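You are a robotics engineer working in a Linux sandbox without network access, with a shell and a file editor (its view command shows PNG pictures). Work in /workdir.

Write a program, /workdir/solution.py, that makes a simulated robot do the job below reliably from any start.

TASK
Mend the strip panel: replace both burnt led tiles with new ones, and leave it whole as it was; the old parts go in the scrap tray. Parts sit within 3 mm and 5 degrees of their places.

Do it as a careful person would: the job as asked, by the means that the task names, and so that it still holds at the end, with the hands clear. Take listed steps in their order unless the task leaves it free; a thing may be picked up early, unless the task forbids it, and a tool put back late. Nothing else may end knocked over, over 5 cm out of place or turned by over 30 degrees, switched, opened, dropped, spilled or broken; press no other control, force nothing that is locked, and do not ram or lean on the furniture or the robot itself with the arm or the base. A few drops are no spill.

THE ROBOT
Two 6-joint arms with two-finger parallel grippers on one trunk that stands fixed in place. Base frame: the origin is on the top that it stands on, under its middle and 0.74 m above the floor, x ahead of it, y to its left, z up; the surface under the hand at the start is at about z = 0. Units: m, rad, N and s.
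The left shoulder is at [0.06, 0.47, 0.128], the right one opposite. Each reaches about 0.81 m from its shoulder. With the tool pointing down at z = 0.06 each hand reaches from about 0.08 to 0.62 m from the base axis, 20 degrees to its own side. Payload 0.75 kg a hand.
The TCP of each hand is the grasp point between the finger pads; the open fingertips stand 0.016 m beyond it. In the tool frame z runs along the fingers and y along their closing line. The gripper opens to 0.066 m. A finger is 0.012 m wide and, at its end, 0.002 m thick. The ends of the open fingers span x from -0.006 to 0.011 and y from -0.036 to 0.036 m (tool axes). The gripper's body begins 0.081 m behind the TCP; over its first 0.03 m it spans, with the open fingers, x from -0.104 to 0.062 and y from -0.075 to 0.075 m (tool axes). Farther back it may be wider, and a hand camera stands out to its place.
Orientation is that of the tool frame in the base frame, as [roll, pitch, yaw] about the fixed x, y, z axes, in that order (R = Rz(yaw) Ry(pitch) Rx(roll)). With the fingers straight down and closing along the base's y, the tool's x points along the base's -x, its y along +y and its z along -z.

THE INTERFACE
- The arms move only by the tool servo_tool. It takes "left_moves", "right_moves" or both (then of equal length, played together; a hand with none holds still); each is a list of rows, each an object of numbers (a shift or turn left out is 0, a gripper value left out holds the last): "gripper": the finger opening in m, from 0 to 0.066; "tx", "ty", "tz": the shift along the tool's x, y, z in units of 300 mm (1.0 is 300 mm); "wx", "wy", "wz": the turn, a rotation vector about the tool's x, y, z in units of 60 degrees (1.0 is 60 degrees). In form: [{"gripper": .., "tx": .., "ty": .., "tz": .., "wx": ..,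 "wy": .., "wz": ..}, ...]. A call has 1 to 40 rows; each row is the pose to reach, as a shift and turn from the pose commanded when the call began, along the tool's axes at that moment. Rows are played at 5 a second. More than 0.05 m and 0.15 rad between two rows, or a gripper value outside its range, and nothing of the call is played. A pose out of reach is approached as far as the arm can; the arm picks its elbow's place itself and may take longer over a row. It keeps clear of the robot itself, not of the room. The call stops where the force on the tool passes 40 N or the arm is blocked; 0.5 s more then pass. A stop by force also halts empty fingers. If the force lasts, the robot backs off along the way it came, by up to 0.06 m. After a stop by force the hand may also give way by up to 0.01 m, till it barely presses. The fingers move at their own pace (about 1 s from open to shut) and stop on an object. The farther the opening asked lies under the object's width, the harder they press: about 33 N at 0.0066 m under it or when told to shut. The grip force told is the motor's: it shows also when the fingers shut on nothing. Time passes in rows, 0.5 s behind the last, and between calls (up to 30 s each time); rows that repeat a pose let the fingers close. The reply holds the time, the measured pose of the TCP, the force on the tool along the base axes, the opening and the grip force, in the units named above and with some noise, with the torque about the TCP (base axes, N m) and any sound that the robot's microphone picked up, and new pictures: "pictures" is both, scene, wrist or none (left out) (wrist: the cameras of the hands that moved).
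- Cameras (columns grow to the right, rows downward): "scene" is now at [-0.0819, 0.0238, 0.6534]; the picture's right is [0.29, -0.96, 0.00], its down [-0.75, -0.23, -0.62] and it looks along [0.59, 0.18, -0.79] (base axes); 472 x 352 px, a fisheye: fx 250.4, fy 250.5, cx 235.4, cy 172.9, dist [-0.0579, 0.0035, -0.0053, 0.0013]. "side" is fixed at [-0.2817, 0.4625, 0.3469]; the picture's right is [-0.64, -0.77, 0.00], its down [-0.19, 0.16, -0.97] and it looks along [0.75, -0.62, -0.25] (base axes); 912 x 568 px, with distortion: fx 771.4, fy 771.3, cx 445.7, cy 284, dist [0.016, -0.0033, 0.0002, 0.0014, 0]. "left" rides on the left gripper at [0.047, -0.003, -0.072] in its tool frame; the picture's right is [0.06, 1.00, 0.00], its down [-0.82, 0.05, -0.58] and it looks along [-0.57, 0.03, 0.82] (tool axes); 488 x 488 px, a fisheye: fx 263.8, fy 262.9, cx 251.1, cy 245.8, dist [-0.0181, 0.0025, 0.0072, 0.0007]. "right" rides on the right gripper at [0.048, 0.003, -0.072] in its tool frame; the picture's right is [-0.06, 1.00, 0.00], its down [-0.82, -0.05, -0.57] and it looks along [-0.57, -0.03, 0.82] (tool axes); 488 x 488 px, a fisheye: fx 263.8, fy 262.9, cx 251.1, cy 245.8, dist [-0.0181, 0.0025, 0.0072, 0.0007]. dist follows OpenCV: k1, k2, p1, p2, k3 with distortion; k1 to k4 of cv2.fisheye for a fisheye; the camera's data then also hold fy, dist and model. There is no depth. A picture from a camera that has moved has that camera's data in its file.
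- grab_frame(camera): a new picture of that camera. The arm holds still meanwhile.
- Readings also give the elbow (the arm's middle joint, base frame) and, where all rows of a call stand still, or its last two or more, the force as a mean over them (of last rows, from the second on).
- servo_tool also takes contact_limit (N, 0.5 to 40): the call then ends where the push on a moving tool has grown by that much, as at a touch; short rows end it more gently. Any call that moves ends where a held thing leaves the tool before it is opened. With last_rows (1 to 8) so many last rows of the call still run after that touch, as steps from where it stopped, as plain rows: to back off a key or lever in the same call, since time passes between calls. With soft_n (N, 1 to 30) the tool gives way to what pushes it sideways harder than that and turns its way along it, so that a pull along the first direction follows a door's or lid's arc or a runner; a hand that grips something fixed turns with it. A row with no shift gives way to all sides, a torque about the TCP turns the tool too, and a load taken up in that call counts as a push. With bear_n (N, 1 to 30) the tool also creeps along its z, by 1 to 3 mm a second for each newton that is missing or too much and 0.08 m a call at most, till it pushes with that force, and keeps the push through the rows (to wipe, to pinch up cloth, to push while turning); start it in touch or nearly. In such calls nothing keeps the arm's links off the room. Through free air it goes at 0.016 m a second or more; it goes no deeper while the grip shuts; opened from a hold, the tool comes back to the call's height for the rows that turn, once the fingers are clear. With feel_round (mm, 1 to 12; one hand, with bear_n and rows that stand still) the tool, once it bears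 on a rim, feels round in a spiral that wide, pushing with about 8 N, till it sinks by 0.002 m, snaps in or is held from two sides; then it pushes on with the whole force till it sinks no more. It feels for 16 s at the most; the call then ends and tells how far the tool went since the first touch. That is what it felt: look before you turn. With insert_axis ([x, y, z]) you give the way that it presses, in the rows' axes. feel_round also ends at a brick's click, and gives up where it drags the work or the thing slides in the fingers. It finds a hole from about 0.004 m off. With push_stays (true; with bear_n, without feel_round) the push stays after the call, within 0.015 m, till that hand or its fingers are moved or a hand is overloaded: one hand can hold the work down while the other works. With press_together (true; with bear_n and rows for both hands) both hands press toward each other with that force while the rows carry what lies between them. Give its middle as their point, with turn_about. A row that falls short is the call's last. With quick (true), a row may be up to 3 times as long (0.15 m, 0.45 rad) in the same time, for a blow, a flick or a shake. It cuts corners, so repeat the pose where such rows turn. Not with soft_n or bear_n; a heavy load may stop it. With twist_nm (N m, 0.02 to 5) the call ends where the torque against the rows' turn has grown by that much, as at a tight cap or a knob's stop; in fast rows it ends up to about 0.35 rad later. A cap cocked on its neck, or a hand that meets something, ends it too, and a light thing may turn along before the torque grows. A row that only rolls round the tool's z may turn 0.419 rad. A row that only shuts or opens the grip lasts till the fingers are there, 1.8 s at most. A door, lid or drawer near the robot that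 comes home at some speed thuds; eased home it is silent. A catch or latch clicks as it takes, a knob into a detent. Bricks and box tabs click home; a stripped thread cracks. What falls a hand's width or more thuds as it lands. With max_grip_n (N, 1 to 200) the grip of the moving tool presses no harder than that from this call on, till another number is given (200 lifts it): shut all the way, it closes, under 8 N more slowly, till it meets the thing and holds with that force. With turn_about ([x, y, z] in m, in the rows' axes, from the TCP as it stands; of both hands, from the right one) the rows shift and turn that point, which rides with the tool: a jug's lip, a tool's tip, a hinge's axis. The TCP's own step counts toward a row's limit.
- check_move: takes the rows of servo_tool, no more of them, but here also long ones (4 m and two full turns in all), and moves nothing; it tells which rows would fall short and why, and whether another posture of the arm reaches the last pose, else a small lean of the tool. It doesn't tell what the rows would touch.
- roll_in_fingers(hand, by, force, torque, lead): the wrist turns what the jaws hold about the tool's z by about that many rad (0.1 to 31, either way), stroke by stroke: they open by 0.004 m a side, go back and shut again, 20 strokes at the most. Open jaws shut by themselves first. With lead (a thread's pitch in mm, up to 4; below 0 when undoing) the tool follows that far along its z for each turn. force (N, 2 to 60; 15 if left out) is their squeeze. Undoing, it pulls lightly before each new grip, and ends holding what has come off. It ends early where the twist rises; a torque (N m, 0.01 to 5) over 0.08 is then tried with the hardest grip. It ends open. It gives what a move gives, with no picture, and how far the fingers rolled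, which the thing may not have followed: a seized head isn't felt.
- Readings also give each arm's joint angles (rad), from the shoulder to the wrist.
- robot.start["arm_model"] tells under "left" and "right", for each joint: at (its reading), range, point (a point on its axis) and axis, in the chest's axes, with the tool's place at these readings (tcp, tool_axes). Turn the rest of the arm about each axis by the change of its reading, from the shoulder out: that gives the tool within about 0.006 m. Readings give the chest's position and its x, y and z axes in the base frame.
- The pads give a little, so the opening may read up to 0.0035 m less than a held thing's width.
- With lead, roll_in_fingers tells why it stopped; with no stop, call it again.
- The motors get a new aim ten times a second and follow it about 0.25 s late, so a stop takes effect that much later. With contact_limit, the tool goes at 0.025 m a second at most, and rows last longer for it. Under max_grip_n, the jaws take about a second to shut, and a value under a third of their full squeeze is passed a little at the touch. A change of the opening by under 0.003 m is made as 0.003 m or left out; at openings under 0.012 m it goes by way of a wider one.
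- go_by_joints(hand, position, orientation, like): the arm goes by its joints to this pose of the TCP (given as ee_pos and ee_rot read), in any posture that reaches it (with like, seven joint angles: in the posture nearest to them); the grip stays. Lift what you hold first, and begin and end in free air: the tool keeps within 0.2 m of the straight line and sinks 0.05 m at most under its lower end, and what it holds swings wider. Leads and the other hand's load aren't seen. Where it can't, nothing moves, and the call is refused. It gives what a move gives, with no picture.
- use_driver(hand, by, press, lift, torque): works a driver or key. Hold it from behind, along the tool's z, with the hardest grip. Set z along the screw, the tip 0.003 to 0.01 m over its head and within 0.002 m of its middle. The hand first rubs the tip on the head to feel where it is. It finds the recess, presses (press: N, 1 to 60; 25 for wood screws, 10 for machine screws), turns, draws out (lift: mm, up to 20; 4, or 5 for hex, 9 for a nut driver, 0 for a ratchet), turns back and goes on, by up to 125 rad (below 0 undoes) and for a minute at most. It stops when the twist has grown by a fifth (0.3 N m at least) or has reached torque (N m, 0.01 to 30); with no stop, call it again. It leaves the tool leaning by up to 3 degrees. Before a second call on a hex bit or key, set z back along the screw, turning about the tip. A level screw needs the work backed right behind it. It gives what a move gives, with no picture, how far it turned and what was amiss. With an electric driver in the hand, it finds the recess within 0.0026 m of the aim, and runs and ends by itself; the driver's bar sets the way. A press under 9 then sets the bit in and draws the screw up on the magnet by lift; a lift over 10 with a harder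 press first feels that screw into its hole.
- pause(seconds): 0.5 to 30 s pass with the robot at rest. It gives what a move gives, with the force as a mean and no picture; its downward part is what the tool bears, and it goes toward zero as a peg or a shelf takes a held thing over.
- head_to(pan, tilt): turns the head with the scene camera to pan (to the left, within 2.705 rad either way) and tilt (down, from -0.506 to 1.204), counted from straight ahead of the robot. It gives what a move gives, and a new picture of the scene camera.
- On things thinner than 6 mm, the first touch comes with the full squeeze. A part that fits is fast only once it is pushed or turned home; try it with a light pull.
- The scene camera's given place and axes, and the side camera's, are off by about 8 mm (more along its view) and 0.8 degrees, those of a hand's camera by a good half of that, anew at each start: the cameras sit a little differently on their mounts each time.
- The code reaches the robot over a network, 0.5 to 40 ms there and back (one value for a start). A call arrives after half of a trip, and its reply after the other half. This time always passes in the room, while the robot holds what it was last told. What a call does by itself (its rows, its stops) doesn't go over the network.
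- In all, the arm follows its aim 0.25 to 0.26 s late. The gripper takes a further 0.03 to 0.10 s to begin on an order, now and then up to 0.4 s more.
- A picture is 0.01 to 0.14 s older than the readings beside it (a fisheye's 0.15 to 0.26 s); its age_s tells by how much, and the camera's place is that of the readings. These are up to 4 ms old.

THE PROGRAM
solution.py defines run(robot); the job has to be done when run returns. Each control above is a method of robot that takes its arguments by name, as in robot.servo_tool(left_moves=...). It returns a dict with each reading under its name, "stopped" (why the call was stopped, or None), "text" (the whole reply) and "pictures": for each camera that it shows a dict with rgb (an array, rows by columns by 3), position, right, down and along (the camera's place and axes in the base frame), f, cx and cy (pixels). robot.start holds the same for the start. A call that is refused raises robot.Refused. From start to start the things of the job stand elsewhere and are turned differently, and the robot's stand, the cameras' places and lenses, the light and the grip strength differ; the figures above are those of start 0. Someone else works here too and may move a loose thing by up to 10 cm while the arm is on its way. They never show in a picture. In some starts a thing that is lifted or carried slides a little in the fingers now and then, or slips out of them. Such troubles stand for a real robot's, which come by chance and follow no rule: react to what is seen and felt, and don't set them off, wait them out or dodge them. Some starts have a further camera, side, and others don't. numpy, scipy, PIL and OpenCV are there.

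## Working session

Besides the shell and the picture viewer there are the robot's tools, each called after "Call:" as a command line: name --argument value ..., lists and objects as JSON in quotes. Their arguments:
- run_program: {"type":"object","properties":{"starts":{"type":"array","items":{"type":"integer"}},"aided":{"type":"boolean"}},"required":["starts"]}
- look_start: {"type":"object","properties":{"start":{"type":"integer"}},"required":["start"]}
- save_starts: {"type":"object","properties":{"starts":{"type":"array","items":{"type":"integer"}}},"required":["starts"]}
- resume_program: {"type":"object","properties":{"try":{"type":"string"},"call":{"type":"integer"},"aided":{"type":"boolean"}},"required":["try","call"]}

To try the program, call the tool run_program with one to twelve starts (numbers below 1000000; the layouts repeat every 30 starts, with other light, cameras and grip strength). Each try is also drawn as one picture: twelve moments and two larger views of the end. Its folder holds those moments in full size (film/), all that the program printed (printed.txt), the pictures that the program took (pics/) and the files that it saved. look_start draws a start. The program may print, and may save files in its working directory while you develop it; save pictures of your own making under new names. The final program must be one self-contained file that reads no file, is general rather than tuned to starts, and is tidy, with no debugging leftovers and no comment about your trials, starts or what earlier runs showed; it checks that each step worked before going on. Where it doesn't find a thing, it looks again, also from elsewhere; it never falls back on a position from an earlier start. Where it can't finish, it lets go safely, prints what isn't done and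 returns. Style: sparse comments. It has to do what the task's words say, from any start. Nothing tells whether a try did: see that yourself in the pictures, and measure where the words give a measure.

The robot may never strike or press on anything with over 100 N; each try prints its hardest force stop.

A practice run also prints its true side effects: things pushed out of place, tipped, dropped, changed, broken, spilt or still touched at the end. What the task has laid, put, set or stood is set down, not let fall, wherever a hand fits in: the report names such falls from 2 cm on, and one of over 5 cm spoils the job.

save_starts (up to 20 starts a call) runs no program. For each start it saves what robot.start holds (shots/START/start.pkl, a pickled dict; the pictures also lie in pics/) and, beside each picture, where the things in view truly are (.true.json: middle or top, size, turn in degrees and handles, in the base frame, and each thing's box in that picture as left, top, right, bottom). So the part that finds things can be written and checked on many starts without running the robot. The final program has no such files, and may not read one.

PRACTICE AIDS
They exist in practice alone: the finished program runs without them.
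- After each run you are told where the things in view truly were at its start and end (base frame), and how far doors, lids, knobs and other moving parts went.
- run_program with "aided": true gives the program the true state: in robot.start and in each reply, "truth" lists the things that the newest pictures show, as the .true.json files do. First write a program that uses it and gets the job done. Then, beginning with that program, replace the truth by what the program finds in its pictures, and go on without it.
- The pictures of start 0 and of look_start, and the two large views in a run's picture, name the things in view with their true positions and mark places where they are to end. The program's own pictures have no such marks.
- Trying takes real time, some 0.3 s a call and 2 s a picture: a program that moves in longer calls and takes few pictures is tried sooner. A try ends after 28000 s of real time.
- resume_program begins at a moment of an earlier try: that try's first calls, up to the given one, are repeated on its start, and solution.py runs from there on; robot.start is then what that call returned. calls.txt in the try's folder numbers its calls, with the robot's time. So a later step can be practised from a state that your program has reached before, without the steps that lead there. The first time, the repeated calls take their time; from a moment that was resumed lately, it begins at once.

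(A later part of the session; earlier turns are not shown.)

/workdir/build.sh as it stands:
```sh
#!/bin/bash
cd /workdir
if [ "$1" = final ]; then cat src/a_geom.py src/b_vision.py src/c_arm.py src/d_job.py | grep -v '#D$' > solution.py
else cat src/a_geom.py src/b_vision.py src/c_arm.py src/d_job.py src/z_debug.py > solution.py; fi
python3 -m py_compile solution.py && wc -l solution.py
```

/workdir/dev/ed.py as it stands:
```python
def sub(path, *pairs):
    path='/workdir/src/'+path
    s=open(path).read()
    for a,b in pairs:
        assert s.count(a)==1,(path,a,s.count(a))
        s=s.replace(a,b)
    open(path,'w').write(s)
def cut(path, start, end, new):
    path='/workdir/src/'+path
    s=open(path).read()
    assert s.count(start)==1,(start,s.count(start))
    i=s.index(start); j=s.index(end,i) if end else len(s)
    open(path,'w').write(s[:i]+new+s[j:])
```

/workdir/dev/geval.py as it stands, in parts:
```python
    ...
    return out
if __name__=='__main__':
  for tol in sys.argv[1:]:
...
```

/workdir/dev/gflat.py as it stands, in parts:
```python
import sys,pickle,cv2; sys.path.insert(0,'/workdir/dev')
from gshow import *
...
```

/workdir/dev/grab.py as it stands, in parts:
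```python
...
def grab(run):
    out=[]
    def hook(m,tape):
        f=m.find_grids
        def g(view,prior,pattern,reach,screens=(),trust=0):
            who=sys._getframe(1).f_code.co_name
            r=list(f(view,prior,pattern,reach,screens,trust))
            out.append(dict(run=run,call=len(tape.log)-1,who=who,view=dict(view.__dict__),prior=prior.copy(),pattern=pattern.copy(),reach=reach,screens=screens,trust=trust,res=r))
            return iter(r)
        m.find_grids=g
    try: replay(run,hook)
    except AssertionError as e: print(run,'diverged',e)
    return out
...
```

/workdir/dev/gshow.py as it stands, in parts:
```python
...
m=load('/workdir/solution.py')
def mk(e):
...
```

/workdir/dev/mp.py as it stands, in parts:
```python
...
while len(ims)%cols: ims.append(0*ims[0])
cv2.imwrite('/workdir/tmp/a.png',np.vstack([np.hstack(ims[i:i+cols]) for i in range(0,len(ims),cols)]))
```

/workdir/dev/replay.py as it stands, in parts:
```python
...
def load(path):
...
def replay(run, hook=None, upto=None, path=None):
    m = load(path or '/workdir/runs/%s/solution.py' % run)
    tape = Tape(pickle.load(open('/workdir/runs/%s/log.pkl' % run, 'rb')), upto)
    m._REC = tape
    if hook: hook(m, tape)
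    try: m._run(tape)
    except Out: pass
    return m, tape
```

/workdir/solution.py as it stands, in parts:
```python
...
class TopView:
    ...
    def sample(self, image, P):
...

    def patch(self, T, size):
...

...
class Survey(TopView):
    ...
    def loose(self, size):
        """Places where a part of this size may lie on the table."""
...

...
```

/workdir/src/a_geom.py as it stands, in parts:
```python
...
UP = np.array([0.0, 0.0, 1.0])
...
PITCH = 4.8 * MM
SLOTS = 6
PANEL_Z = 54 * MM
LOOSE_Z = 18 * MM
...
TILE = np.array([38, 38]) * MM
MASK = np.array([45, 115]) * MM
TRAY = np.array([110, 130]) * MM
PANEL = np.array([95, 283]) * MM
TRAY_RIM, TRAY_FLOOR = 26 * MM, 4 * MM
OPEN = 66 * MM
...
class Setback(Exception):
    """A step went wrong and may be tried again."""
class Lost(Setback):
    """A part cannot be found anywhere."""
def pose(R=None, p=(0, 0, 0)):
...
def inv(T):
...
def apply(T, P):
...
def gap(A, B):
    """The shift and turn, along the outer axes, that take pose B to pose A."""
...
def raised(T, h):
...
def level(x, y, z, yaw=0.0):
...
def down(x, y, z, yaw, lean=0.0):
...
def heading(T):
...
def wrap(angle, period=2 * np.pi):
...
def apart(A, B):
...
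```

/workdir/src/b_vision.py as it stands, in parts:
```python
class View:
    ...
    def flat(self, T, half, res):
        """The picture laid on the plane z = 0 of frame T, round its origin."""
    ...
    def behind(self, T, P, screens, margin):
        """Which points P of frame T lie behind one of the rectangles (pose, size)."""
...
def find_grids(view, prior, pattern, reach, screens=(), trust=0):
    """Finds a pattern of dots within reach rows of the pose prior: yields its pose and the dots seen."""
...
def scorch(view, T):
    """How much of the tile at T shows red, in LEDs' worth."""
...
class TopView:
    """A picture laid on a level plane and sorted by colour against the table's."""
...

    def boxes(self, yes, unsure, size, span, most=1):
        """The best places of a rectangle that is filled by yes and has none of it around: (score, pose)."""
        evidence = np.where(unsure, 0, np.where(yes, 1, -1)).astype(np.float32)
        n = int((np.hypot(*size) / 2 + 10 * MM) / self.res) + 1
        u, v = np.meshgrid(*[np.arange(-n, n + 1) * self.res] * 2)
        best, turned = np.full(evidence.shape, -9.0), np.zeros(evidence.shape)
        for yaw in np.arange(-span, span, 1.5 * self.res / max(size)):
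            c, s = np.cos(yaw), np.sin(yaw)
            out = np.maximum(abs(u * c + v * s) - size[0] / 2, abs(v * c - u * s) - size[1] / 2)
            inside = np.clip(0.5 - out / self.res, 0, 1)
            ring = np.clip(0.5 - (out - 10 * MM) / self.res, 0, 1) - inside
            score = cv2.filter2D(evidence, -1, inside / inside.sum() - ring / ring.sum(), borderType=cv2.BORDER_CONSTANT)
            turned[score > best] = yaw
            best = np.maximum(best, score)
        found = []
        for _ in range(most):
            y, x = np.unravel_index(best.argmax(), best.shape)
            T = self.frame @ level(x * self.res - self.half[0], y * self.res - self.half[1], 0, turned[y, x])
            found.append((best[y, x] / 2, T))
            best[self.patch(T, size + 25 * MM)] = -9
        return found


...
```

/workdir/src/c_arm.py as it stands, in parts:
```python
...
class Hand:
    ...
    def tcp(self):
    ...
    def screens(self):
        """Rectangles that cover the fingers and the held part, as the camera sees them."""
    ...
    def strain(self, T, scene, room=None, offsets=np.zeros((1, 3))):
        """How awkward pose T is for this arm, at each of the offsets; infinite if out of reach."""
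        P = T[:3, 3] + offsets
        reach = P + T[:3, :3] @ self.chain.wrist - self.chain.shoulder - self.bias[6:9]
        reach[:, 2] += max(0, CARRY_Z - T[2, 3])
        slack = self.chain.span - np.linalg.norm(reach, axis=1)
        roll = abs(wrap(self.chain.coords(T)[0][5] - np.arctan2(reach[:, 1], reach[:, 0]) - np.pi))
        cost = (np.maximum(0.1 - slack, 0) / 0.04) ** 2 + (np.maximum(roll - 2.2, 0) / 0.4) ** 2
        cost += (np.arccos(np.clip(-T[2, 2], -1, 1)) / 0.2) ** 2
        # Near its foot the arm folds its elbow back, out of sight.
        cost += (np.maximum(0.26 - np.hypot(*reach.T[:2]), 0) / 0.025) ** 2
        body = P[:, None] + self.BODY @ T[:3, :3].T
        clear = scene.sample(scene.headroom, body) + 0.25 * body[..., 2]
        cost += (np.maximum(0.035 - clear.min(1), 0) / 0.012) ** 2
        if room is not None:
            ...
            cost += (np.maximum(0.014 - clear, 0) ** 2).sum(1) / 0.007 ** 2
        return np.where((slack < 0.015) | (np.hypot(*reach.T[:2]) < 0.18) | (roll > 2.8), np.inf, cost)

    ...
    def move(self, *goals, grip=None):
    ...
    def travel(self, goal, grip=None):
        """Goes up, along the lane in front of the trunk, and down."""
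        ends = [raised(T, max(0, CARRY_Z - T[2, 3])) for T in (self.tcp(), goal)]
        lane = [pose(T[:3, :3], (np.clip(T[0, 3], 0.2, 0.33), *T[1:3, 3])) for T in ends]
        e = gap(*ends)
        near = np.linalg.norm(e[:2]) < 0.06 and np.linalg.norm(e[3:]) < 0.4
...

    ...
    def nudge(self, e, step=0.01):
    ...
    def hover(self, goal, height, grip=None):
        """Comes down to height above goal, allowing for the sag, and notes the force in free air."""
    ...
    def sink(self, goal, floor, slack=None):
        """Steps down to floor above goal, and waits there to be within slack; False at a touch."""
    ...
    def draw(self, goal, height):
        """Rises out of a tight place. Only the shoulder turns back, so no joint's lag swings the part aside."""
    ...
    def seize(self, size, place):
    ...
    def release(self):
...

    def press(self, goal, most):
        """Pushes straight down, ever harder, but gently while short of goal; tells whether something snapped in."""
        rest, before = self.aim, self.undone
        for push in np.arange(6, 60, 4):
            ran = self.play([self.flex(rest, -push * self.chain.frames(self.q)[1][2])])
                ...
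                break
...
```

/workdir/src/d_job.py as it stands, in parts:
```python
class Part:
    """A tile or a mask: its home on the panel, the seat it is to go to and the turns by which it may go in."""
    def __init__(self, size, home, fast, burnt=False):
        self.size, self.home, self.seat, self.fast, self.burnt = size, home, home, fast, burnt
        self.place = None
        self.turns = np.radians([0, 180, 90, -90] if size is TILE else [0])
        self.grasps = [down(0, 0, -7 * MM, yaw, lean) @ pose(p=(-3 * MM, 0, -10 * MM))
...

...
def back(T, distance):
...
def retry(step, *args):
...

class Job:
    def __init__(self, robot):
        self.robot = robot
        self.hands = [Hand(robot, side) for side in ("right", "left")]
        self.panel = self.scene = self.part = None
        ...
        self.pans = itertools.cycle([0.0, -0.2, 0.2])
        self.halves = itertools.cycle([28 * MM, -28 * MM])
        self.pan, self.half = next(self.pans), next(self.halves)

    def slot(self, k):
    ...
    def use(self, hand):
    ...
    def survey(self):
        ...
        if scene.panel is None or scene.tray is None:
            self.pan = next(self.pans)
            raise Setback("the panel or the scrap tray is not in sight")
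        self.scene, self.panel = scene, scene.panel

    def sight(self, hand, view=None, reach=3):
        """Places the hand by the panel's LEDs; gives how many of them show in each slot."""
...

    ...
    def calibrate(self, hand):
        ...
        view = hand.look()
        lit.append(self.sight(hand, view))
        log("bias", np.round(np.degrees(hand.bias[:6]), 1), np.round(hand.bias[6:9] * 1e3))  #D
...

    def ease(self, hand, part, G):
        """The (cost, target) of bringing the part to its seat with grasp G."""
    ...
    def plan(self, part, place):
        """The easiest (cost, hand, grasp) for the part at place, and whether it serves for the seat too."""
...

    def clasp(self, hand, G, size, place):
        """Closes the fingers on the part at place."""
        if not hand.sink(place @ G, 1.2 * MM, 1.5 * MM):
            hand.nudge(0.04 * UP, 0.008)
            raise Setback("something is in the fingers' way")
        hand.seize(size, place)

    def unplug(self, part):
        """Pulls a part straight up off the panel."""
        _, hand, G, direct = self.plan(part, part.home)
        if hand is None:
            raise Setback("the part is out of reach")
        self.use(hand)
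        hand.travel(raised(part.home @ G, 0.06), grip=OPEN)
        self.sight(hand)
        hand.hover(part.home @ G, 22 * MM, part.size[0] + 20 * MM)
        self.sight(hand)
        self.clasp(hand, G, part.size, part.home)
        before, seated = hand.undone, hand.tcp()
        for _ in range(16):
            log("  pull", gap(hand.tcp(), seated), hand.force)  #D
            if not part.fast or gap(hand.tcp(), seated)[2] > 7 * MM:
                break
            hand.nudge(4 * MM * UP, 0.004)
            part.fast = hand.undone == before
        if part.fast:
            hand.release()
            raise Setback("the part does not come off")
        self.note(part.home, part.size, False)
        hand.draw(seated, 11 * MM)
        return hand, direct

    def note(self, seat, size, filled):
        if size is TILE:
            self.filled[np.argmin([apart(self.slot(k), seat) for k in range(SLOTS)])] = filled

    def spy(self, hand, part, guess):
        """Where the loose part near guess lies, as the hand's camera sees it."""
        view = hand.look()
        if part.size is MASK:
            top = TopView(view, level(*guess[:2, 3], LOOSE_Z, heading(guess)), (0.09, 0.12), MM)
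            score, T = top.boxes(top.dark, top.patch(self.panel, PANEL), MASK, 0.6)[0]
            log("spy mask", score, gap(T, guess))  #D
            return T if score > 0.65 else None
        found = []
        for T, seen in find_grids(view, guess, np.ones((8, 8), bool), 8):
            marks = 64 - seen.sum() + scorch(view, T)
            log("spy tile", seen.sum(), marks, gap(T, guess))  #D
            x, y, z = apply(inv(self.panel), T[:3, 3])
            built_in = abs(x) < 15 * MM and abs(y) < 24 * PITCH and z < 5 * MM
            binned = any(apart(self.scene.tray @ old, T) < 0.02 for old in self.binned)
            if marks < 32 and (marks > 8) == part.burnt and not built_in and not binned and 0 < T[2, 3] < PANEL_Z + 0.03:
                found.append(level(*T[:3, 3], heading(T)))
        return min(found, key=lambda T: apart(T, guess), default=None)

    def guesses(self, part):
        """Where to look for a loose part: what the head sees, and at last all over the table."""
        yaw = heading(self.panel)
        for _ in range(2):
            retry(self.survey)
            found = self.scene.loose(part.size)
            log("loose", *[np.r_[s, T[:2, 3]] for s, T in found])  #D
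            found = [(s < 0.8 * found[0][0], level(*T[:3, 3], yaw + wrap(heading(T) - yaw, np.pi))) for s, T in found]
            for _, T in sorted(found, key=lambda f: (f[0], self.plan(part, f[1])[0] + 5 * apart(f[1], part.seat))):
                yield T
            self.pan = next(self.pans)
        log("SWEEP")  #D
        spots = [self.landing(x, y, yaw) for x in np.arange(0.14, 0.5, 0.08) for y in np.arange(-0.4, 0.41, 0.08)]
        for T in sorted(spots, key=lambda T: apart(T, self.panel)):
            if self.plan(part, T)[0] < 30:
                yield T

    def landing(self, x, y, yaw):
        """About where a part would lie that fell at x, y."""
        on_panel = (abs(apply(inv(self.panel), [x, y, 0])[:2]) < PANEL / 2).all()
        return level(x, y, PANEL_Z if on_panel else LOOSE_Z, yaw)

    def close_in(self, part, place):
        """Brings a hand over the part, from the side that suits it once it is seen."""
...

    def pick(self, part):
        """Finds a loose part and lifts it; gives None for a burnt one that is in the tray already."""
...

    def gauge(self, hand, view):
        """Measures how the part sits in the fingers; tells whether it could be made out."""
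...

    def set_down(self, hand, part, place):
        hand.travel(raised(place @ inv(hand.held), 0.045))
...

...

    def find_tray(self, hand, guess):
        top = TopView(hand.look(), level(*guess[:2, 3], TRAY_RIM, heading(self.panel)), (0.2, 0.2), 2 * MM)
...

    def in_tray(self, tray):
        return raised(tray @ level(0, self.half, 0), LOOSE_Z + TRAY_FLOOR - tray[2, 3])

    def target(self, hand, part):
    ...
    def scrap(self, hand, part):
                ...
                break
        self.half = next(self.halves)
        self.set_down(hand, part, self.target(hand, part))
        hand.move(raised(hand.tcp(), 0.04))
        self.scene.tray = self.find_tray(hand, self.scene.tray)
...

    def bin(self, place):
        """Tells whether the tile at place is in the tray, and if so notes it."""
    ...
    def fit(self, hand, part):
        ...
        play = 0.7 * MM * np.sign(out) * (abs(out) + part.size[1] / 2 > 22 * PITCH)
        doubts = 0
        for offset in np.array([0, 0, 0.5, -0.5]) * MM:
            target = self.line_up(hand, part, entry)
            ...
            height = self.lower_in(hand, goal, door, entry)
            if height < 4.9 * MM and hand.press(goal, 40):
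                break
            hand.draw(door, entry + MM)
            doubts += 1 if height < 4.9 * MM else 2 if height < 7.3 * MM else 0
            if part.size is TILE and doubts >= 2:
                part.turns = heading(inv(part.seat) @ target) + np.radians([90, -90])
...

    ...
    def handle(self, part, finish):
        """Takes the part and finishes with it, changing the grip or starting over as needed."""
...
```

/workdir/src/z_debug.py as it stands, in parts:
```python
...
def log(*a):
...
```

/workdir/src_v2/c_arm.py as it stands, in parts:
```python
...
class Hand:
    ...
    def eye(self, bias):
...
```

```bash
cd /workdir && cat > dev/views.py <<'E'
import sys,pickle,glob,os; sys.path.insert(0,'/workdir/dev')
from replay import *
import numpy as np
def grab(run):
    out=[]
    def hook(m,tape):
        f=m.Job.spy
        def g(self,hand,part,guess):
            lk=hand.look; box={}
            def look():
                box['v']=lk(); return box['v']
            hand.look=look
            r=f(self,hand,part,guess); del hand.look
            out.append(dict(run=run,call=len(tape.log)-1,view=dict(box['v'].__dict__),guess=guess.copy(),mask=part.size is m.MASK,burnt=part.burnt,panel=self.panel,filled=self.filled.copy(),screens=hand.screens(),res=r))
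            return r
        m.Job.spy=g
    try: replay(run,hook)
    except AssertionError as e: print(run,'diverged',e)
    return out
if __name__=='__main__':
    for d in sorted(glob.glob('/workdir/runs/%s'%sys.argv[1])):
        r=os.path.basename(d); o=grab(r); pickle.dump(o,open('/workdir/tmp/spy_%s.pkl'%r,'wb')); print(r,len(o),end='; ',flush=True)
E
(timeout 570 python3 dev/views.py '021_*' > tmp/v1.txt 2>&1 &) ; timeout 560 python3 dev/views.py '019_*'; cat tmp/v1.txt
```

```text
019_start100 12; 019_start103 14; 019_start107 22; 019_start109 12; 019_start111 13; 019_start115 12; 019_start116 20; 019_start119 14; 019_start90 13; 019_start91 21; 019_start98 14; 019_start99 16; Stopped: a part is nowhere in sight. Not done: fit a new tile 5, put back mask 2
021_start120 75; Stopped: something is in the fingers' way. Not done: take off mask 1, scrap tile 1, fit a new tile 1, put back mask 1, take off mask 2, scrap tile 5, fit a new tile 5, put back mask 2
021_start121 23; Stopped: the part is gone. Not done: scrap tile 1, fit a new tile 1, put back mask 1, take off mask 2, scrap tile 5, fit a new tile 5, put back mask 2
021_start122 43; Stopped: the fingers did not close on the part. Not done: scrap tile 1, fit a new tile 1, put back mask 1, take off mask 2, scrap tile 5, fit a new tile 5, put back mask 2
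021_start123 30; Stopped: the fingers did not close on the part. Not done: scrap tile 5, fit a new tile 5, put back mask 2
021_start124 85; Stopped: a part is nowhere in sight. Not done: fit a new tile 5, put back mask 2
021_start125 114; Stopped: the part does not go in. Not done: fit a new tile 1, put back mask 1, take off mask 2, scrap tile 5, fit a new tile 5, put back mask 2
021_start126 18; Stopped: something is in the fingers' way. Not done: put back mask 1, take off mask 2, scrap tile 5, fit a new tile 5, put back mask 2
021_start127 32; Stopped: the panel's LEDs are not in sight. Not done: scrap tile 5, fit a new tile 5, put back mask 2
021_start129 9; 
```

```bash
cd /workdir && python3 - <<'E'
import re,glob
for kind in ('True','False'):
  out=[]
  for f in sorted(glob.glob('runs/0[12][1689]_start*/log.txt')):
    L=open(f).read().split('\n'); k=None; r=[]
    for i,l in enumerate(L):
        if 'ENTRY' in l: k=l.split()[2]
        if 'snap' in l and 'press' in L[i+1] and k==kind:
            p=L[i+1].split(); q=L[i-1].split()
            r.append('%s/%s'%(p[2],q[-1].rstrip(']') if 'press' in L[i-1] else '-'))
    if r: out.append(f.split('start')[1][:-8]+':'+','.join(r))
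  print(kind,' '.join(out))
E
cat > dev/sflat.py <<'E'
import sys,pickle,cv2; sys.path.insert(0,'/workdir/dev')
from gshow import *
ims=[]
for a in sys.argv[2:]:
    s,call=a.split(':')
    e=[e for e in pickle.load(open('/workdir/tmp/spy_%s_start%s.pkl'%(sys.argv[1],s),'rb')) if e['call']>=int(call)][0]
    v=mk(e); T=m.level(*e['guess'][:2,3],0.018,0)
    im=np.clip(v.flat(T,(0.12,0.12),0.0005),0,255).astype(np.uint8)[...,::-1].copy(); cv2.putText(im,a,(3,14),0,0.5,(0,255,255),1); ims.append(im)
while len(ims)%4: ims.append(0*ims[0])
cv2.imwrite('/workdir/tmp/a.png',np.vstack([np.hstack(ims[i:i+4]) for i in range(0,len(ims),4)]))
E
python3 dev/sflat.py 021 120:355 123:92 125:132 131:334
```

```text
True 0:22/20.4,34/27.5 1:22/16.8,22/21.0 2:26/20.3,22/18.0 3:34/27.2,26/22.2 63:26/27.0,22/19.6 65:18/19.3,22/21.9 68:22/18.7,18/16.7 72:18/17.2,26/22.5 77:26/24.5,26/27.3 85:18/19.5,22/20.1 86:22/23.6,30/28.7 100:26/24.4,14/13.8,14/15.1 103:26/24.5,22/24.7 107:22/22.5,18/17.5 109:22/19.3,18/16.6 111:26/22.8,22/21.7 115:26/26.0,18/16.6 116:18/18.6,26/24.2 119:18/17.1,18/17.3 90:14/15.0,18/18.3 91:18/17.4,26/23.3 98:22/19.8,26/24.4 99:22/22.7,26/23.9 120:14/16.0 124:30/25.3 125:18/17.8 127:38/30.7 129:34/29.2 131:22/17.2
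False 0:30/24.4,26/22.4 1:18/15.7,22/17.1 2:22/16.8,26/20.0 3:14/8.7,26/22.5 63:18/20.5,10/13.5 65:18/19.0,14/16.2 68:14/13.0,22/20.8 72:18/19.5,14/18.6 77:18/17.9,10/14.4 85:18/19.4,14/15.3 86:14/17.8,14/14.1 100:22/22.8,10/12.9 103:18/22.1,10/13.2 107:18/20.9,22/24.7 109:18/20.0,10/15.7 111:14/17.9,26/26.7 115:14/18.3,6/- 116:14/16.9,22/22.4 119:14/15.6,10/12.4 90:22/24.0,10/13.4 91:10/13.3,18/21.5 98:22/20.1,10/11.1 99:14/15.5,14/13.2 120:14/15.8 124:14/13.4 125:22/22.5 129:14/17.7 131:14/13.6
```

View /workdir/tmp/a.png

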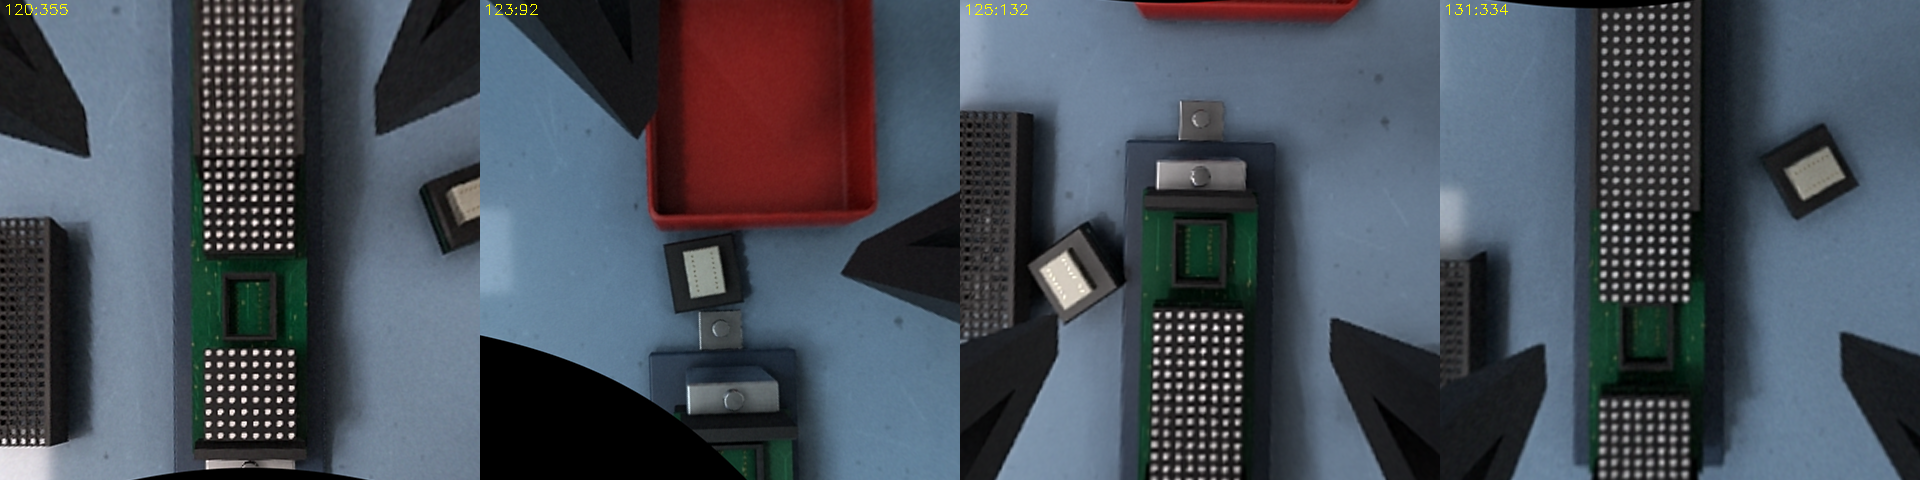

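```bash
cd /workdir && cat > dev/seval.py <<'E'
import sys,pickle,glob,cv2; sys.path.insert(0,'/workdir/dev')
from gshow import *
MM=.001; PLUG=np.array([18,25])*MM; res=[]
for f in sorted(glob.glob('/workdir/tmp/spy_0*.pkl')):
    for e in pickle.load(open(f,'rb')):
        if e['mask']: continue
        v=mk(e); g=e['guess']
        top=m.TopView(v,m.level(*g[:2,3],max(g[2,3],0.018),m.heading(g)),(0.09,0.09),MM)
        s1,T1=top.boxes(~top.dark,np.zeros_like(top.dark),PLUG,np.pi/2)[0]
        built=[(e['panel']@m.level(0,(k-2.5)*8*m.PITCH,0),m.TILE-4*MM) for k in np.flatnonzero(e['filled'])]
        G=[(int(s.sum()),round(m.scorch(v,T),1),np.round(T[:3,3]*1e3).astype(int).tolist(),p) for p,sc in enumerate((built,[])) for T,s in m.find_grids(v,g,np.ones((8,8),bool),8,sc) if p==0 or T[2,3]>0.062]
        res.append(dict(run=e['run'],call=e['call'],s1=s1,T1=T1,hid=v.behind(np.eye(4),T1[None,:3,3],e['screens'],0)[0],G=G,burnt=e['burnt'],old=e['res']))
pickle.dump(res,open('/workdir/tmp/seval.pkl','wb'))
E
time python3 dev/seval.py; python3 - <<'E'
import pickle,numpy as np,collections
R=pickle.load(open('/workdir/tmp/seval.pkl','rb'))
print(len(R)); print(np.histogram([r['s1'] for r in R],np.arange(0.3,1.01,0.05))[0])
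d=collections.defaultdict(list)
for r in R:
    if r['s1']>0.62: d[(r['run'][4:],tuple(np.round(r['T1'][:2,3]/0.03).astype(int)*3))].append('%d:%.2f%s'%(r['call'],r['s1'],'h'*int(r['hid'])))
for k,v in d.items(): print(k[0],np.array(k[1]),' '.join(v[:9]))
c=collections.Counter((g[0]//4*4,int(min(g[1],20))//2*2,g[3]) for r in R for g in r['G'])
print(sorted(c.items()))
E
```

```text
581
[  0   0 217 107 100  78  32  34   5   5   1   0   1   1]
start100 [ 27 -30] 368:0.65h
start103 [ 21 -24] 306:0.64h
start103 [27 12] 416:0.67
start107 [27  6] 112:0.71 115:0.67h
start107 [ 27 -15] 334:0.66h 337:0.75h
start107 [ 21 -30] 519:0.65h
start109 [ 24 -24] 310:0.66h
start111 [15 -6] 112:0.65
start111 [ 27 -24] 303:0.66h
start116 [ 30 -24] 300:0.67h
start119 [ 27 -24] 287:0.66h
start120 [ 30 -24] 331:0.66h
start120 [36  0] 425:0.65h
start120 [45  0] 444:0.67 459:0.70
start120 [ 33 -12] 471:0.80
start120 [33 12] 475:0.72
start120 [33 18] 516:0.63h
start122 [36 -9] 89:0.63
start123 [ 30 -24] 92:0.83
start123 [ 18 -18] 239:0.67
start124 [ 33 -12] 168:0.94
start124 [ 45 -15] 221:0.66 226:0.67 274:0.67 455:0.68 479:0.67 493:0.67 507:0.67 603:0.66 627:0.69
start124 [24 -6] 277:0.65h
start124 [24 -3] 280:0.68h
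start124 [ 36 -30] 450:0.95
start124 [24  6] 777:0.62h
start125 [ 27 -24] 410:0.67h
start125 [27 -9] 419:0.66 441:0.79 510:0.65 562:0.63 578:0.64 650:0.66
start125 [36 -9] 454:0.64
start125 [36  0] 461:0.68h 468:0.64h 601:0.65h
start125 [33 12] 506:0.63 646:0.71
start125 [24  0] 582:0.65h
start126 [ 30 -27] 782:0.68
start131 [ 36 -12] 366:0.76 384:0.75 415:0.73 421:0.71
start131 [27  0] 458:0.67
[((24, 0, 0), 18), ((24, 20, 0), 5), ((28, 0, 0), 24), ((28, 20, 0), 5), ((32, 0, 0), 23), ((32, 10, 0), 1), ((32, 20, 0), 2), ((36, 0, 0), 28), ((40, 0, 0), 26), ((40, 10, 0), 1), ((40, 20, 0), 2), ((44, 0, 0), 13), ((44, 20, 0), 1), ((48, 0, 0), 9), ((48, 8, 0), 7), ((52, 0, 0), 2), ((52, 8, 0), 20), ((52, 10, 0), 14), ((56, 8, 0), 1), ((56, 10, 0), 1), ((60, 0, 0), 1), ((64, 0, 0), 169)]
real	1m2.539s
user	1m0.823s
sys	0m1.823s
```

```bash
cd /workdir && cat > dev/sflat2.py <<'E'
import sys,pickle,cv2; sys.path.insert(0,'/workdir/dev')
from gshow import *
ims=[]; R={(r['run'],r['call']):r for r in pickle.load(open('/workdir/tmp/seval.pkl','rb'))}
for a in sys.argv[1:]:
    s,call=a.split(':'); run=('021' if int(s)>=120 else '019')+'_start'+s
    e=[e for e in pickle.load(open('/workdir/tmp/spy_%s.pkl'%run,'rb')) if e['call']>=int(call)][0]
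    v=mk(e); T=R[run,e['call']]['T1']; T=m.level(*T[:3,3],0)
    im=np.clip(v.flat(T,(0.05,0.05),0.0005),0,255).astype(np.uint8)[...,::-1].copy(); cv2.putText(im,a,(3,14),0,0.5,(0,255,255),1); ims.append(im)
while len(ims)%8: ims.append(0*ims[0])
cv2.imwrite('/workdir/tmp/a.png',np.vstack([np.hstack(ims[i:i+8]) for i in range(0,len(ims),8)]))
E
python3 dev/sflat2.py 103:416 107:112 107:337 111:112 120:444 120:459 120:471 120:475 123:92 123:239 124:168 124:221 124:627 124:450 125:419 125:441 125:510 125:562 125:646 126:782 131:366 131:421 131:458 122:89
```

```text
(no output)
```

View /workdir/tmp/a.png

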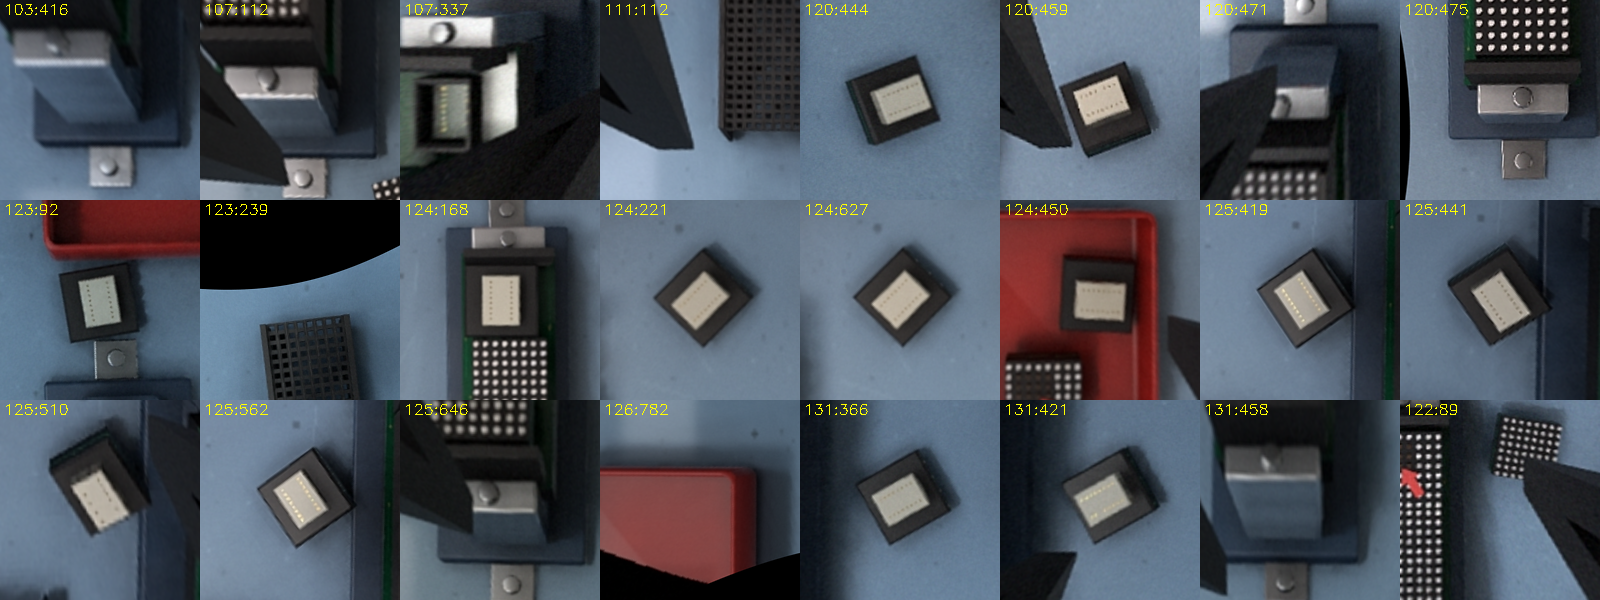

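```bash
cd /workdir && python3 - <<'E'
import sys; sys.path.insert(0,'dev')
from ed import *
sub('b_vision.py', ("def boxes(self, yes, unsure, size, span, most=1):", "def boxes(self, yes, unsure, size, span, most=1, around=10 * MM):"),
 ("n = int((np.hypot(*size) / 2 + 10 * MM) / self.res) + 1", "n = int((np.hypot(*size) / 2 + around) / self.res) + 1"),
 ("(out - 10 * MM) / self.res", "(out - around) / self.res"))
E
./build.sh; cat > dev/seval2.py <<'E'
import sys,pickle,glob,cv2; sys.path.insert(0,'/workdir/dev')
from gshow import *
MM=.001; PLUG=np.array([19,26])*MM; res=[]
TRUE={'120':(.45,0,350),'123':(.30,-.245,88),'124':(.44,-.15,200),'125':(.26,-.09,128),'131':(.35,-.12,330)}
for f in sorted(glob.glob('/workdir/tmp/spy_0*.pkl')):
    for e in pickle.load(open(f,'rb')):
        if e['mask']: continue
        v=mk(e); g=e['guess']; s=e['run'].split('start')[1]
        top=m.TopView(v,m.level(*g[:2,3],max(g[2,3],0.018),m.heading(g)),(0.09,0.09),MM); no=np.zeros_like(top.dark); r=[]
        for yes,un,ar in ((~top.dark,no,5*MM),(top.thing&~top.dark,no,5*MM),(top.thing&~top.dark,~top.thing,5*MM)):
            sc,T=top.boxes(yes,un,PLUG,np.pi/2,around=ar)[0]
            true=s in TRUE and e['call']>TRUE[s][2] and np.linalg.norm(T[:2,3]-TRUE[s][:2])<0.025 or s=='124' and (e['call']==168 or e['call']>447 and np.linalg.norm(T[:2,3]-[.365,-.305])<.025)
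            r.append((sc,true))
        res.append((s,e['call'],r))
for k in range(3):
    print('true',sorted((round(float(r[k][0]),2)) for s,c,r in res if r[k][1]))
    print('false',sorted(((round(float(r[k][0]),2),s,c) for s,c,r in res if not r[k][1]),reverse=True)[:9])
E
time python3 dev/seval2.py
```

```text
1229 solution.py
true [0.43, 0.44, 0.5, 0.55, 0.56, 0.65, 0.7, 0.7, 0.71, 0.76, 0.77, 0.79, 0.79, 0.79, 0.79, 0.8, 0.8, 0.81, 0.81, 0.81, 0.82, 0.82, 0.83, 0.83, 0.83, 0.83, 0.83, 0.83, 0.83, 0.83, 0.86, 0.86, 0.88, 0.88, 0.9, 0.9, 0.91, 0.95]
false [(0.75, '120', 471), (0.73, '107', 337), (0.7, '120', 475), (0.68, '107', 334), (0.65, '131', 376), (0.65, '126', 782), (0.65, '107', 112), (0.64, '124', 280), (0.62, '131', 458)]
true [0.44, 0.5, 0.55, 0.56, 0.58, 0.59, 0.61, 0.63, 0.63, 0.76, 0.79, 0.8, 0.81, 0.86, 0.87, 0.88, 0.89, 0.89, 0.89, 0.89, 0.89, 0.89, 0.9, 0.9, 0.9, 0.9, 0.9, 0.9, 0.9, 0.91, 0.91, 0.91, 0.91, 0.91, 0.91, 0.91, 0.92, 0.92, 0.92, 0.92, 0.92, 0.92, 0.93, 0.94, 0.95]
false [(0.82, '120', 471), (0.81, '125', 675), (0.8, '107', 334), (0.8, '103', 416), (0.79, '125', 646), (0.79, '125', 506), (0.79, '111', 378), (0.79, '111', 375), (0.79, '103', 413)]
true [0.4, 0.43, 0.44, 0.5, 0.5, 0.51, 0.51, 0.55, 0.56, 0.6, 0.61, 0.65, 0.75, 0.75, 0.76, 0.77, 0.78, 0.83, 0.84, 0.84, 0.84, 0.84, 0.84, 0.84, 0.84, 0.85, 0.85, 0.85, 0.85, 0.86, 0.86, 0.86, 0.86, 0.86, 0.86, 0.86, 0.87, 0.87, 0.88, 0.89, 0.89, 0.91, 0.91, 0.91, 0.95]
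false [(0.75, '120', 471), (0.73, '107', 337), (0.68, '107', 334), (0.67, '120', 475), (0.65, '126', 782), (0.59, '122', 116), (0.58, '125', 636), (0.58, '125', 594), (0.57, '126', 779)]
real	2m32.954s
user	2m31.857s
sys	0m0.488s
```

```bash
cd /workdir && cp -r src src_v3 && python3 - <<'E'
import sys; sys.path.insert(0,'dev')
from ed import *
sub('a_geom.py', ("TRAY = np.array", "PLUG = np.array([19, 26]) * MM\nTRAY = np.array"))
sub('c_arm.py',
("""        lane = [pose(T[:3, :3], (np.clip(T[0, 3], 0.2, 0.33), *T[1:3, 3])) for T in ends]
""", """        x, y = self.chain.shoulder[:2]
        inner = [max(0.2, x + np.sqrt(max(0.27 ** 2 - (T[1, 3] - y) ** 2, 0))) for T in ends]
        lane = [pose(T[:3, :3], (np.clip(T[0, 3], least, 0.33), *T[1:3, 3])) for T, least in zip(ends, inner)]
"""),
('"""Goes up, along the lane in front of the trunk, and down."""', '"""Goes up, along the lane in front of the trunk and the arm\'s foot, and down."""'),
("""        cost += (np.arccos(np.clip(-T[2, 2], -1, 1)) / 0.2) ** 2
""", """        radius = np.hypot(*reach.T[:2])
        cost += (np.arccos(np.clip(-T[2, 2], -1, 1)) / 0.2) ** 2
        cost += (np.maximum(abs(reach[:, :2] @ T[:2, 2]) / radius - 0.42, 0) / 0.04) ** 2
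"""),
("cost += (np.maximum(0.26 - np.hypot(*reach.T[:2]), 0) / 0.025) ** 2", "cost += (np.maximum(0.26 - radius, 0) / 0.025) ** 2"),
("(np.hypot(*reach.T[:2]) < 0.18)", "(radius < 0.18)"),
("def press(self, goal, most):", "def press(self, goal, most, first=6):"),
("np.arange(6, 60, 4)", "np.arange(first, 60, 4)"))

sub('d_job.py',
("        self.place = None\n        self.turns", "        self.place, self.upturned = None, False\n        self.turns"),
("""        self.halves = itertools.cycle([28 * MM, -28 * MM])
        self.pan, self.half = next(self.pans), next(self.halves)
""", """        self.pan = next(self.pans)
"""),
("class Job:\n", "class Job:\n    SPOTS = np.array([(x, y, 0) for x in np.arange(0.12, 0.48, 0.01) for y in np.arange(-0.36, 0.3, 0.01)])\n\n"),
("def sight(self, hand, view=None, reach=3):", "def sight(self, hand, view=None, reach=1):"),
("lit.append(self.sight(hand, view))", "lit.append(self.sight(hand, view, 3))"))

cut('d_job.py', "    def clasp(self", "    def note(self", '''    def clasp(self, hand, G, size, place):
        """Closes the fingers on the part at place; where they meet something, it tries with less opening."""
        goal = place @ G
        for narrow in (False, True):
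            hand.hover(goal, 22 * MM, size[0] + (8 if narrow else 20) * MM)
            if narrow:
                hand.sink(goal, 16 * MM, MM)
            if hand.sink(goal, 1.2 * MM, 1.5 * MM) or gap(hand.tcp(), goal)[2] < 6 * MM:
                return hand.seize(size, place)
            log("  in the way", gap(hand.tcp(), goal))  #D
            hand.nudge(0.03 * UP, 0.008)
        raise Setback("something is in the fingers' way")

    def unplug(self, part):
        """Pulls a part straight up off the panel."""
        _, hand, G, direct = self.plan(part, part.home)
        if hand is None:
            raise Setback("the part is out of reach")
        self.use(hand)
        hand.travel(raised(part.home @ G, 0.06), grip=OPEN)
        self.sight(hand)
        hand.hover(part.home @ G, 32 * MM)
        self.sight(hand)
        before = hand.undone
        self.clasp(hand, G, part.size, part.home)
        seated = hand.tcp()
        for _ in range(16):
            log("  pull", gap(hand.tcp(), seated), hand.force)  #D
            part.fast &= hand.undone == before
            if not part.fast or gap(hand.tcp(), seated)[2] > 4 * MM:
                break
            hand.nudge(4 * MM * UP, 0.004)
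        else:
            hand.release()
            raise Setback("the part does not come off")
        try:
            hand.draw(seated, 11 * MM)
        finally:
            part.fast &= hand.undone == before and hand.held is None
            self.note(part.home, part.size, part.fast)
        return hand, direct

''')

cut('d_job.py', "    def spy(self", "    def close_in(self", '''    def spy(self, hand, part, guess):
        """Where the loose part near guess lies, as the hand's camera sees it."""
        view = hand.look()
        if part.size is MASK:
            top = TopView(view, level(*guess[:2, 3], LOOSE_Z, heading(guess)), (0.09, 0.12), MM)
            score, T = top.boxes(top.dark, top.patch(self.panel, PANEL), MASK, 0.6)[0]
            log("spy mask", score, gap(T, guess))  #D
            return T if score > 0.65 else None
        for find in (self.by_leds, self.by_plug):
            found = [T for T in find(view, part, guess) if all(apart(self.scene.tray @ X, T) > 0.02 for X in self.binned)]
            if found:
                part.upturned = find == self.by_plug
                return min(found, key=lambda T: apart(T, guess))
        return None

    def by_leds(self, view, part, guess):
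        built_in = [(self.slot(k), TILE - 4 * MM) for k in np.flatnonzero(self.filled)]
        for screens, lowest in ((built_in, 0), ([], PANEL_Z + 10 * MM)):
            for T, seen in find_grids(view, guess, np.ones((8, 8), bool), 8, screens):
                red = scorch(view, T)
                alike = seen.sum() >= 44 and 4 < red < 16 if part.burnt else seen.sum() >= 56 and red < 4
                if screens or T[2, 3] > lowest: log("spy tile", seen.sum(), red, gap(T, guess))  #D
                if alike and lowest < T[2, 3] < PANEL_Z + 0.03:
                    yield level(*T[:3, 3], heading(T))

    def by_plug(self, view, part, guess):
        top = TopView(view, guess, (0.09, 0.09), MM)
        score, T = top.boxes(top.thing & ~top.dark, ~top.thing, PLUG, np.pi / 2, around=5 * MM)[0]
        log("spy plug", score, gap(T, guess))  #D
        if score > 0.76:
            yield raised(self.landing(*T[:2, 3], heading(guess) + wrap(heading(T) - heading(guess), np.pi / 2)), -2 * MM)

    def guesses(self, part):
        """Where the head sees something like the part."""
        yaw = heading(self.panel)
        for _ in range(2):
            retry(self.survey)
            found = self.scene.loose(part.size)
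            log("loose", *[np.r_[s, T[:2, 3]] for s, T in found])  #D
            found = [(s < 0.8 * found[0][0], level(*T[:3, 3], yaw + wrap(heading(T) - yaw, np.pi))) for s, T in found]
            for _, T in sorted(found, key=lambda f: (f[0], self.plan(part, f[1])[0] + 5 * apart(f[1], part.seat))):
                yield T
            self.pan = next(self.pans)

    def sweep(self, part, near):
        """Places all over the table."""
        log("SWEEP")  #D
        spots = [self.landing(x, y, heading(self.panel)) for x in np.arange(0.16, 0.5, 0.07) for y in np.arange(-0.42, 0.4, 0.07)]
        return (T for T in sorted(spots, key=lambda T: apart(T, near)) if self.plan(part, T)[0] < 20)

    def landing(self, x, y, yaw):
        """About where a part would lie that fell at x, y."""
        across, along = apply(inv(self.panel), [x, y, 0])[:2] / (8 * PITCH)
        if abs(across) > 0.7 or abs(along) >= SLOTS / 2:
            return level(x, y, LOOSE_Z, yaw)
        return level(x, y, PANEL_Z + LOOSE_Z * self.filled[int(along + SLOTS / 2)], yaw)

''')

cut('d_job.py', "    def pick(self", "    def gauge(self", '''    def search(self, part, places):
        return next(filter(None, (self.close_in(part, place) for place in places)), None)

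    def pick(self, part):
        """Finds a loose part and lifts it; gives None for a burnt one that is in the tray already."""
        last, part.place = part.place, None
        choice = last is not None and self.close_in(part, last) or self.search(part, self.guesses(part))
        if not choice and part.size is MASK and last is not None and apart(last, part.home) < 0.08:
            return self.unplug(part)
        choice = choice or self.search(part, self.sweep(part, self.panel if last is None else last))
        if not choice:
            raise Lost("a part is nowhere in sight")
        if part.burnt and self.bin(part.place):
            return None
        hand, G, direct = choice
        hand.move(back(part.place @ G, 0.045))
        part.place = self.spy(hand, part, part.place)
        if part.place is None:
            raise Setback("the part is gone")
        if part.upturned and part.seat is part.home:
            self.turn_over(part)
            raise Setback("the tile lay upside down")
        self.clasp(hand, G, part.size, part.place)
        if part.place[2, 3] > 2 * LOOSE_Z:
            hand.draw(hand.tcp(), 11 * MM)
        hand.nudge(0.04 * UP, 0.008)
        return hand, direct

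    def turn_over(self, part):
        """Takes an upturned tile at a lean, in a clear place, and lets it tip over its edge at the opposite lean."""
        take, leave = (down(0, y, z - LOOSE_Z, np.pi / 2, np.radians(lean)) @ pose(p=(-3 * MM, 0, -16 * MM))
                       for y, z, lean in ((5 * MM, 6 * MM, -57), (0, 31 * MM, 53)))

        def effort(hand, T, offsets=np.zeros((1, 3))):
            return sum(hand.strain(T @ G, self.scene, None, offsets) for G in (take, leave))

        tile = Part(TILE, part.home, fast=False)
        tile.place = part.place
        tile.seat = self.clear_place(np.array([0.14, 0.27]), np.arange(16) * np.pi / 8,
                                     lambda T, room: np.min([effort(hand, T, self.SPOTS) for hand in self.hands], 0))
        self.handle(tile, lambda hand, tile: self.set_down(hand, tile, self.target(hand, tile)))
        part.place, hand = tile.seat, min(self.hands, key=lambda hand: effort(hand, tile.seat)[0])
        self.use(hand)
        above = tile.seat @ down(0, 0, 0.06, np.pi / 2)
        hand.travel(above, grip=OPEN)
        place = self.spy(hand, part, tile.seat)
        if place is None or not part.upturned or apart(place, tile.seat) > 0.02:
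            return
        try:
            hand.move(raised(place @ take, 0.06))
            self.clasp(hand, take, TILE, place)
            hand.nudge(0.06 * UP, 0.008)
            hand.move(raised(tile.seat @ leave, 0.04))
            hand.hover(tile.seat @ leave, 15 * MM)
            hand.sink(tile.seat @ leave, 0)
            log("LEAVE", gap(hand.tcp(), tile.seat @ leave), hand.force)  #D
            hand.release()
        finally:
            hand.move(raised(above, 0.02))

''')

cut('d_job.py', "    def set_down(self", "    def find_tray(self", '''    def set_down(self, hand, part, place, leeway=0):
        hand.travel(raised(place @ inv(hand.held), 0.045))
        leeway += 0 if self.gauge(hand, hand.look()) else 8 * MM
        goal = place @ inv(hand.held)
        hand.hover(goal, 14 * MM + leeway)
        hand.sink(goal, 0)
        hand.sink(goal, -10 * MM)
        log("lower", gap(hand.tcp(), goal), hand.free, hand.force)  #D
        if gap(hand.tcp(), goal)[2] > 7 * MM + leeway:
            hand.nudge(0.03 * UP)
            raise Setback("something lies where the part is to go")
        part.place = hand.tcp() @ hand.held
        hand.release()

    def clear_place(self, size, yaws, effort):
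        """The clear place of this size on the table that costs the least effort."""
        room, best = self.scene.room(), (np.inf, None)
        grid = np.array([[*size * (i, j) / 6, 0] for i in range(-3, 4) for j in range(-3, 4)])
        for yaw in yaws:
            T = level(0, 0, LOOSE_Z, yaw)
            clear = self.scene.sample(room, self.SPOTS[:, None] + apply(T, grid)).min(1)
            cost = np.where(clear < 0.012, np.inf, effort(T, room) + (np.maximum(0.045 - clear, 0) / 0.008) ** 2)
            if cost.min() < best[0]:
                best = (cost.min(), pose(p=self.SPOTS[cost.argmin()]) @ T)
        if best[1] is None:
            raise Setback("there is no clear place on the table")
        log("spot", best[0], best[1][:3, 3], np.degrees(heading(best[1])))  #D
        return best[1]

    def put_aside(self, hand, part):
        """Sets the part on a clear place from where it is easily brought to its seat."""
        takers = sorted(((self.ease(h, part, G)[0], h, G) for h in self.hands for G in part.grasps), key=lambda t: t[0])[:8]

        def effort(T, room):
            cost = hand.strain(T @ inv(hand.held), self.scene, room, self.SPOTS)
            cost += np.min([c + h.strain(T @ G, self.scene, room, self.SPOTS) for c, h, G in takers], 0)
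            return cost + 8 * np.linalg.norm((self.SPOTS - hand.tcp()[:3, 3])[:, :2], axis=1)

        place = self.clear_place(part.size, heading(self.panel) + np.arange(8 if part.size is TILE else 1) * np.pi / 4, effort)
        self.scene.busy |= self.scene.patch(place, part.size)
        self.set_down(hand, part, place)

''')
sub('d_job.py',
("""        return raised(tray @ level(0, self.half, 0), LOOSE_Z + TRAY_FLOOR - tray[2, 3])
""", """        \"\"\"The next free place in the tray.\"\"\"
        y = self.binned[-1][1, 3] if self.binned else -28 * MM
        y = np.clip(y - np.copysign(56 * MM, y), -38 * MM, 38 * MM)
        return raised(tray @ level(0, y, 0), LOOSE_Z + TRAY_FLOOR - tray[2, 3])
"""),
("""        self.half = next(self.halves)
        self.set_down(hand, part, self.target(hand, part))
""", """        self.set_down(hand, part, self.target(hand, part), 14 * MM * len(self.binned))
"""),
("""        doubts = 0
""", """        doubts, stiff = 0, False
"""),
("""            if height < 4.9 * MM and hand.press(goal, 40):
                break
            hand.draw(door, entry + MM)
            doubts += 1 if height < 4.9 * MM else 2 if height < 7.3 * MM else 0
""", """            inside = height < 2.8 * MM
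            if height < 4.9 * MM and hand.press(goal, 40, 46 if inside and stiff else 6):
                break
            hand.draw(door, entry + MM)
            stiff |= inside
            doubts += 0 if inside else 1 if height < 4.9 * MM else 2 if height < 7.3 * MM else 0
"""))
E
./build.sh; python3 -m pyflakes solution.py 2>/dev/null | head
```

```text
1309 solution.py
```

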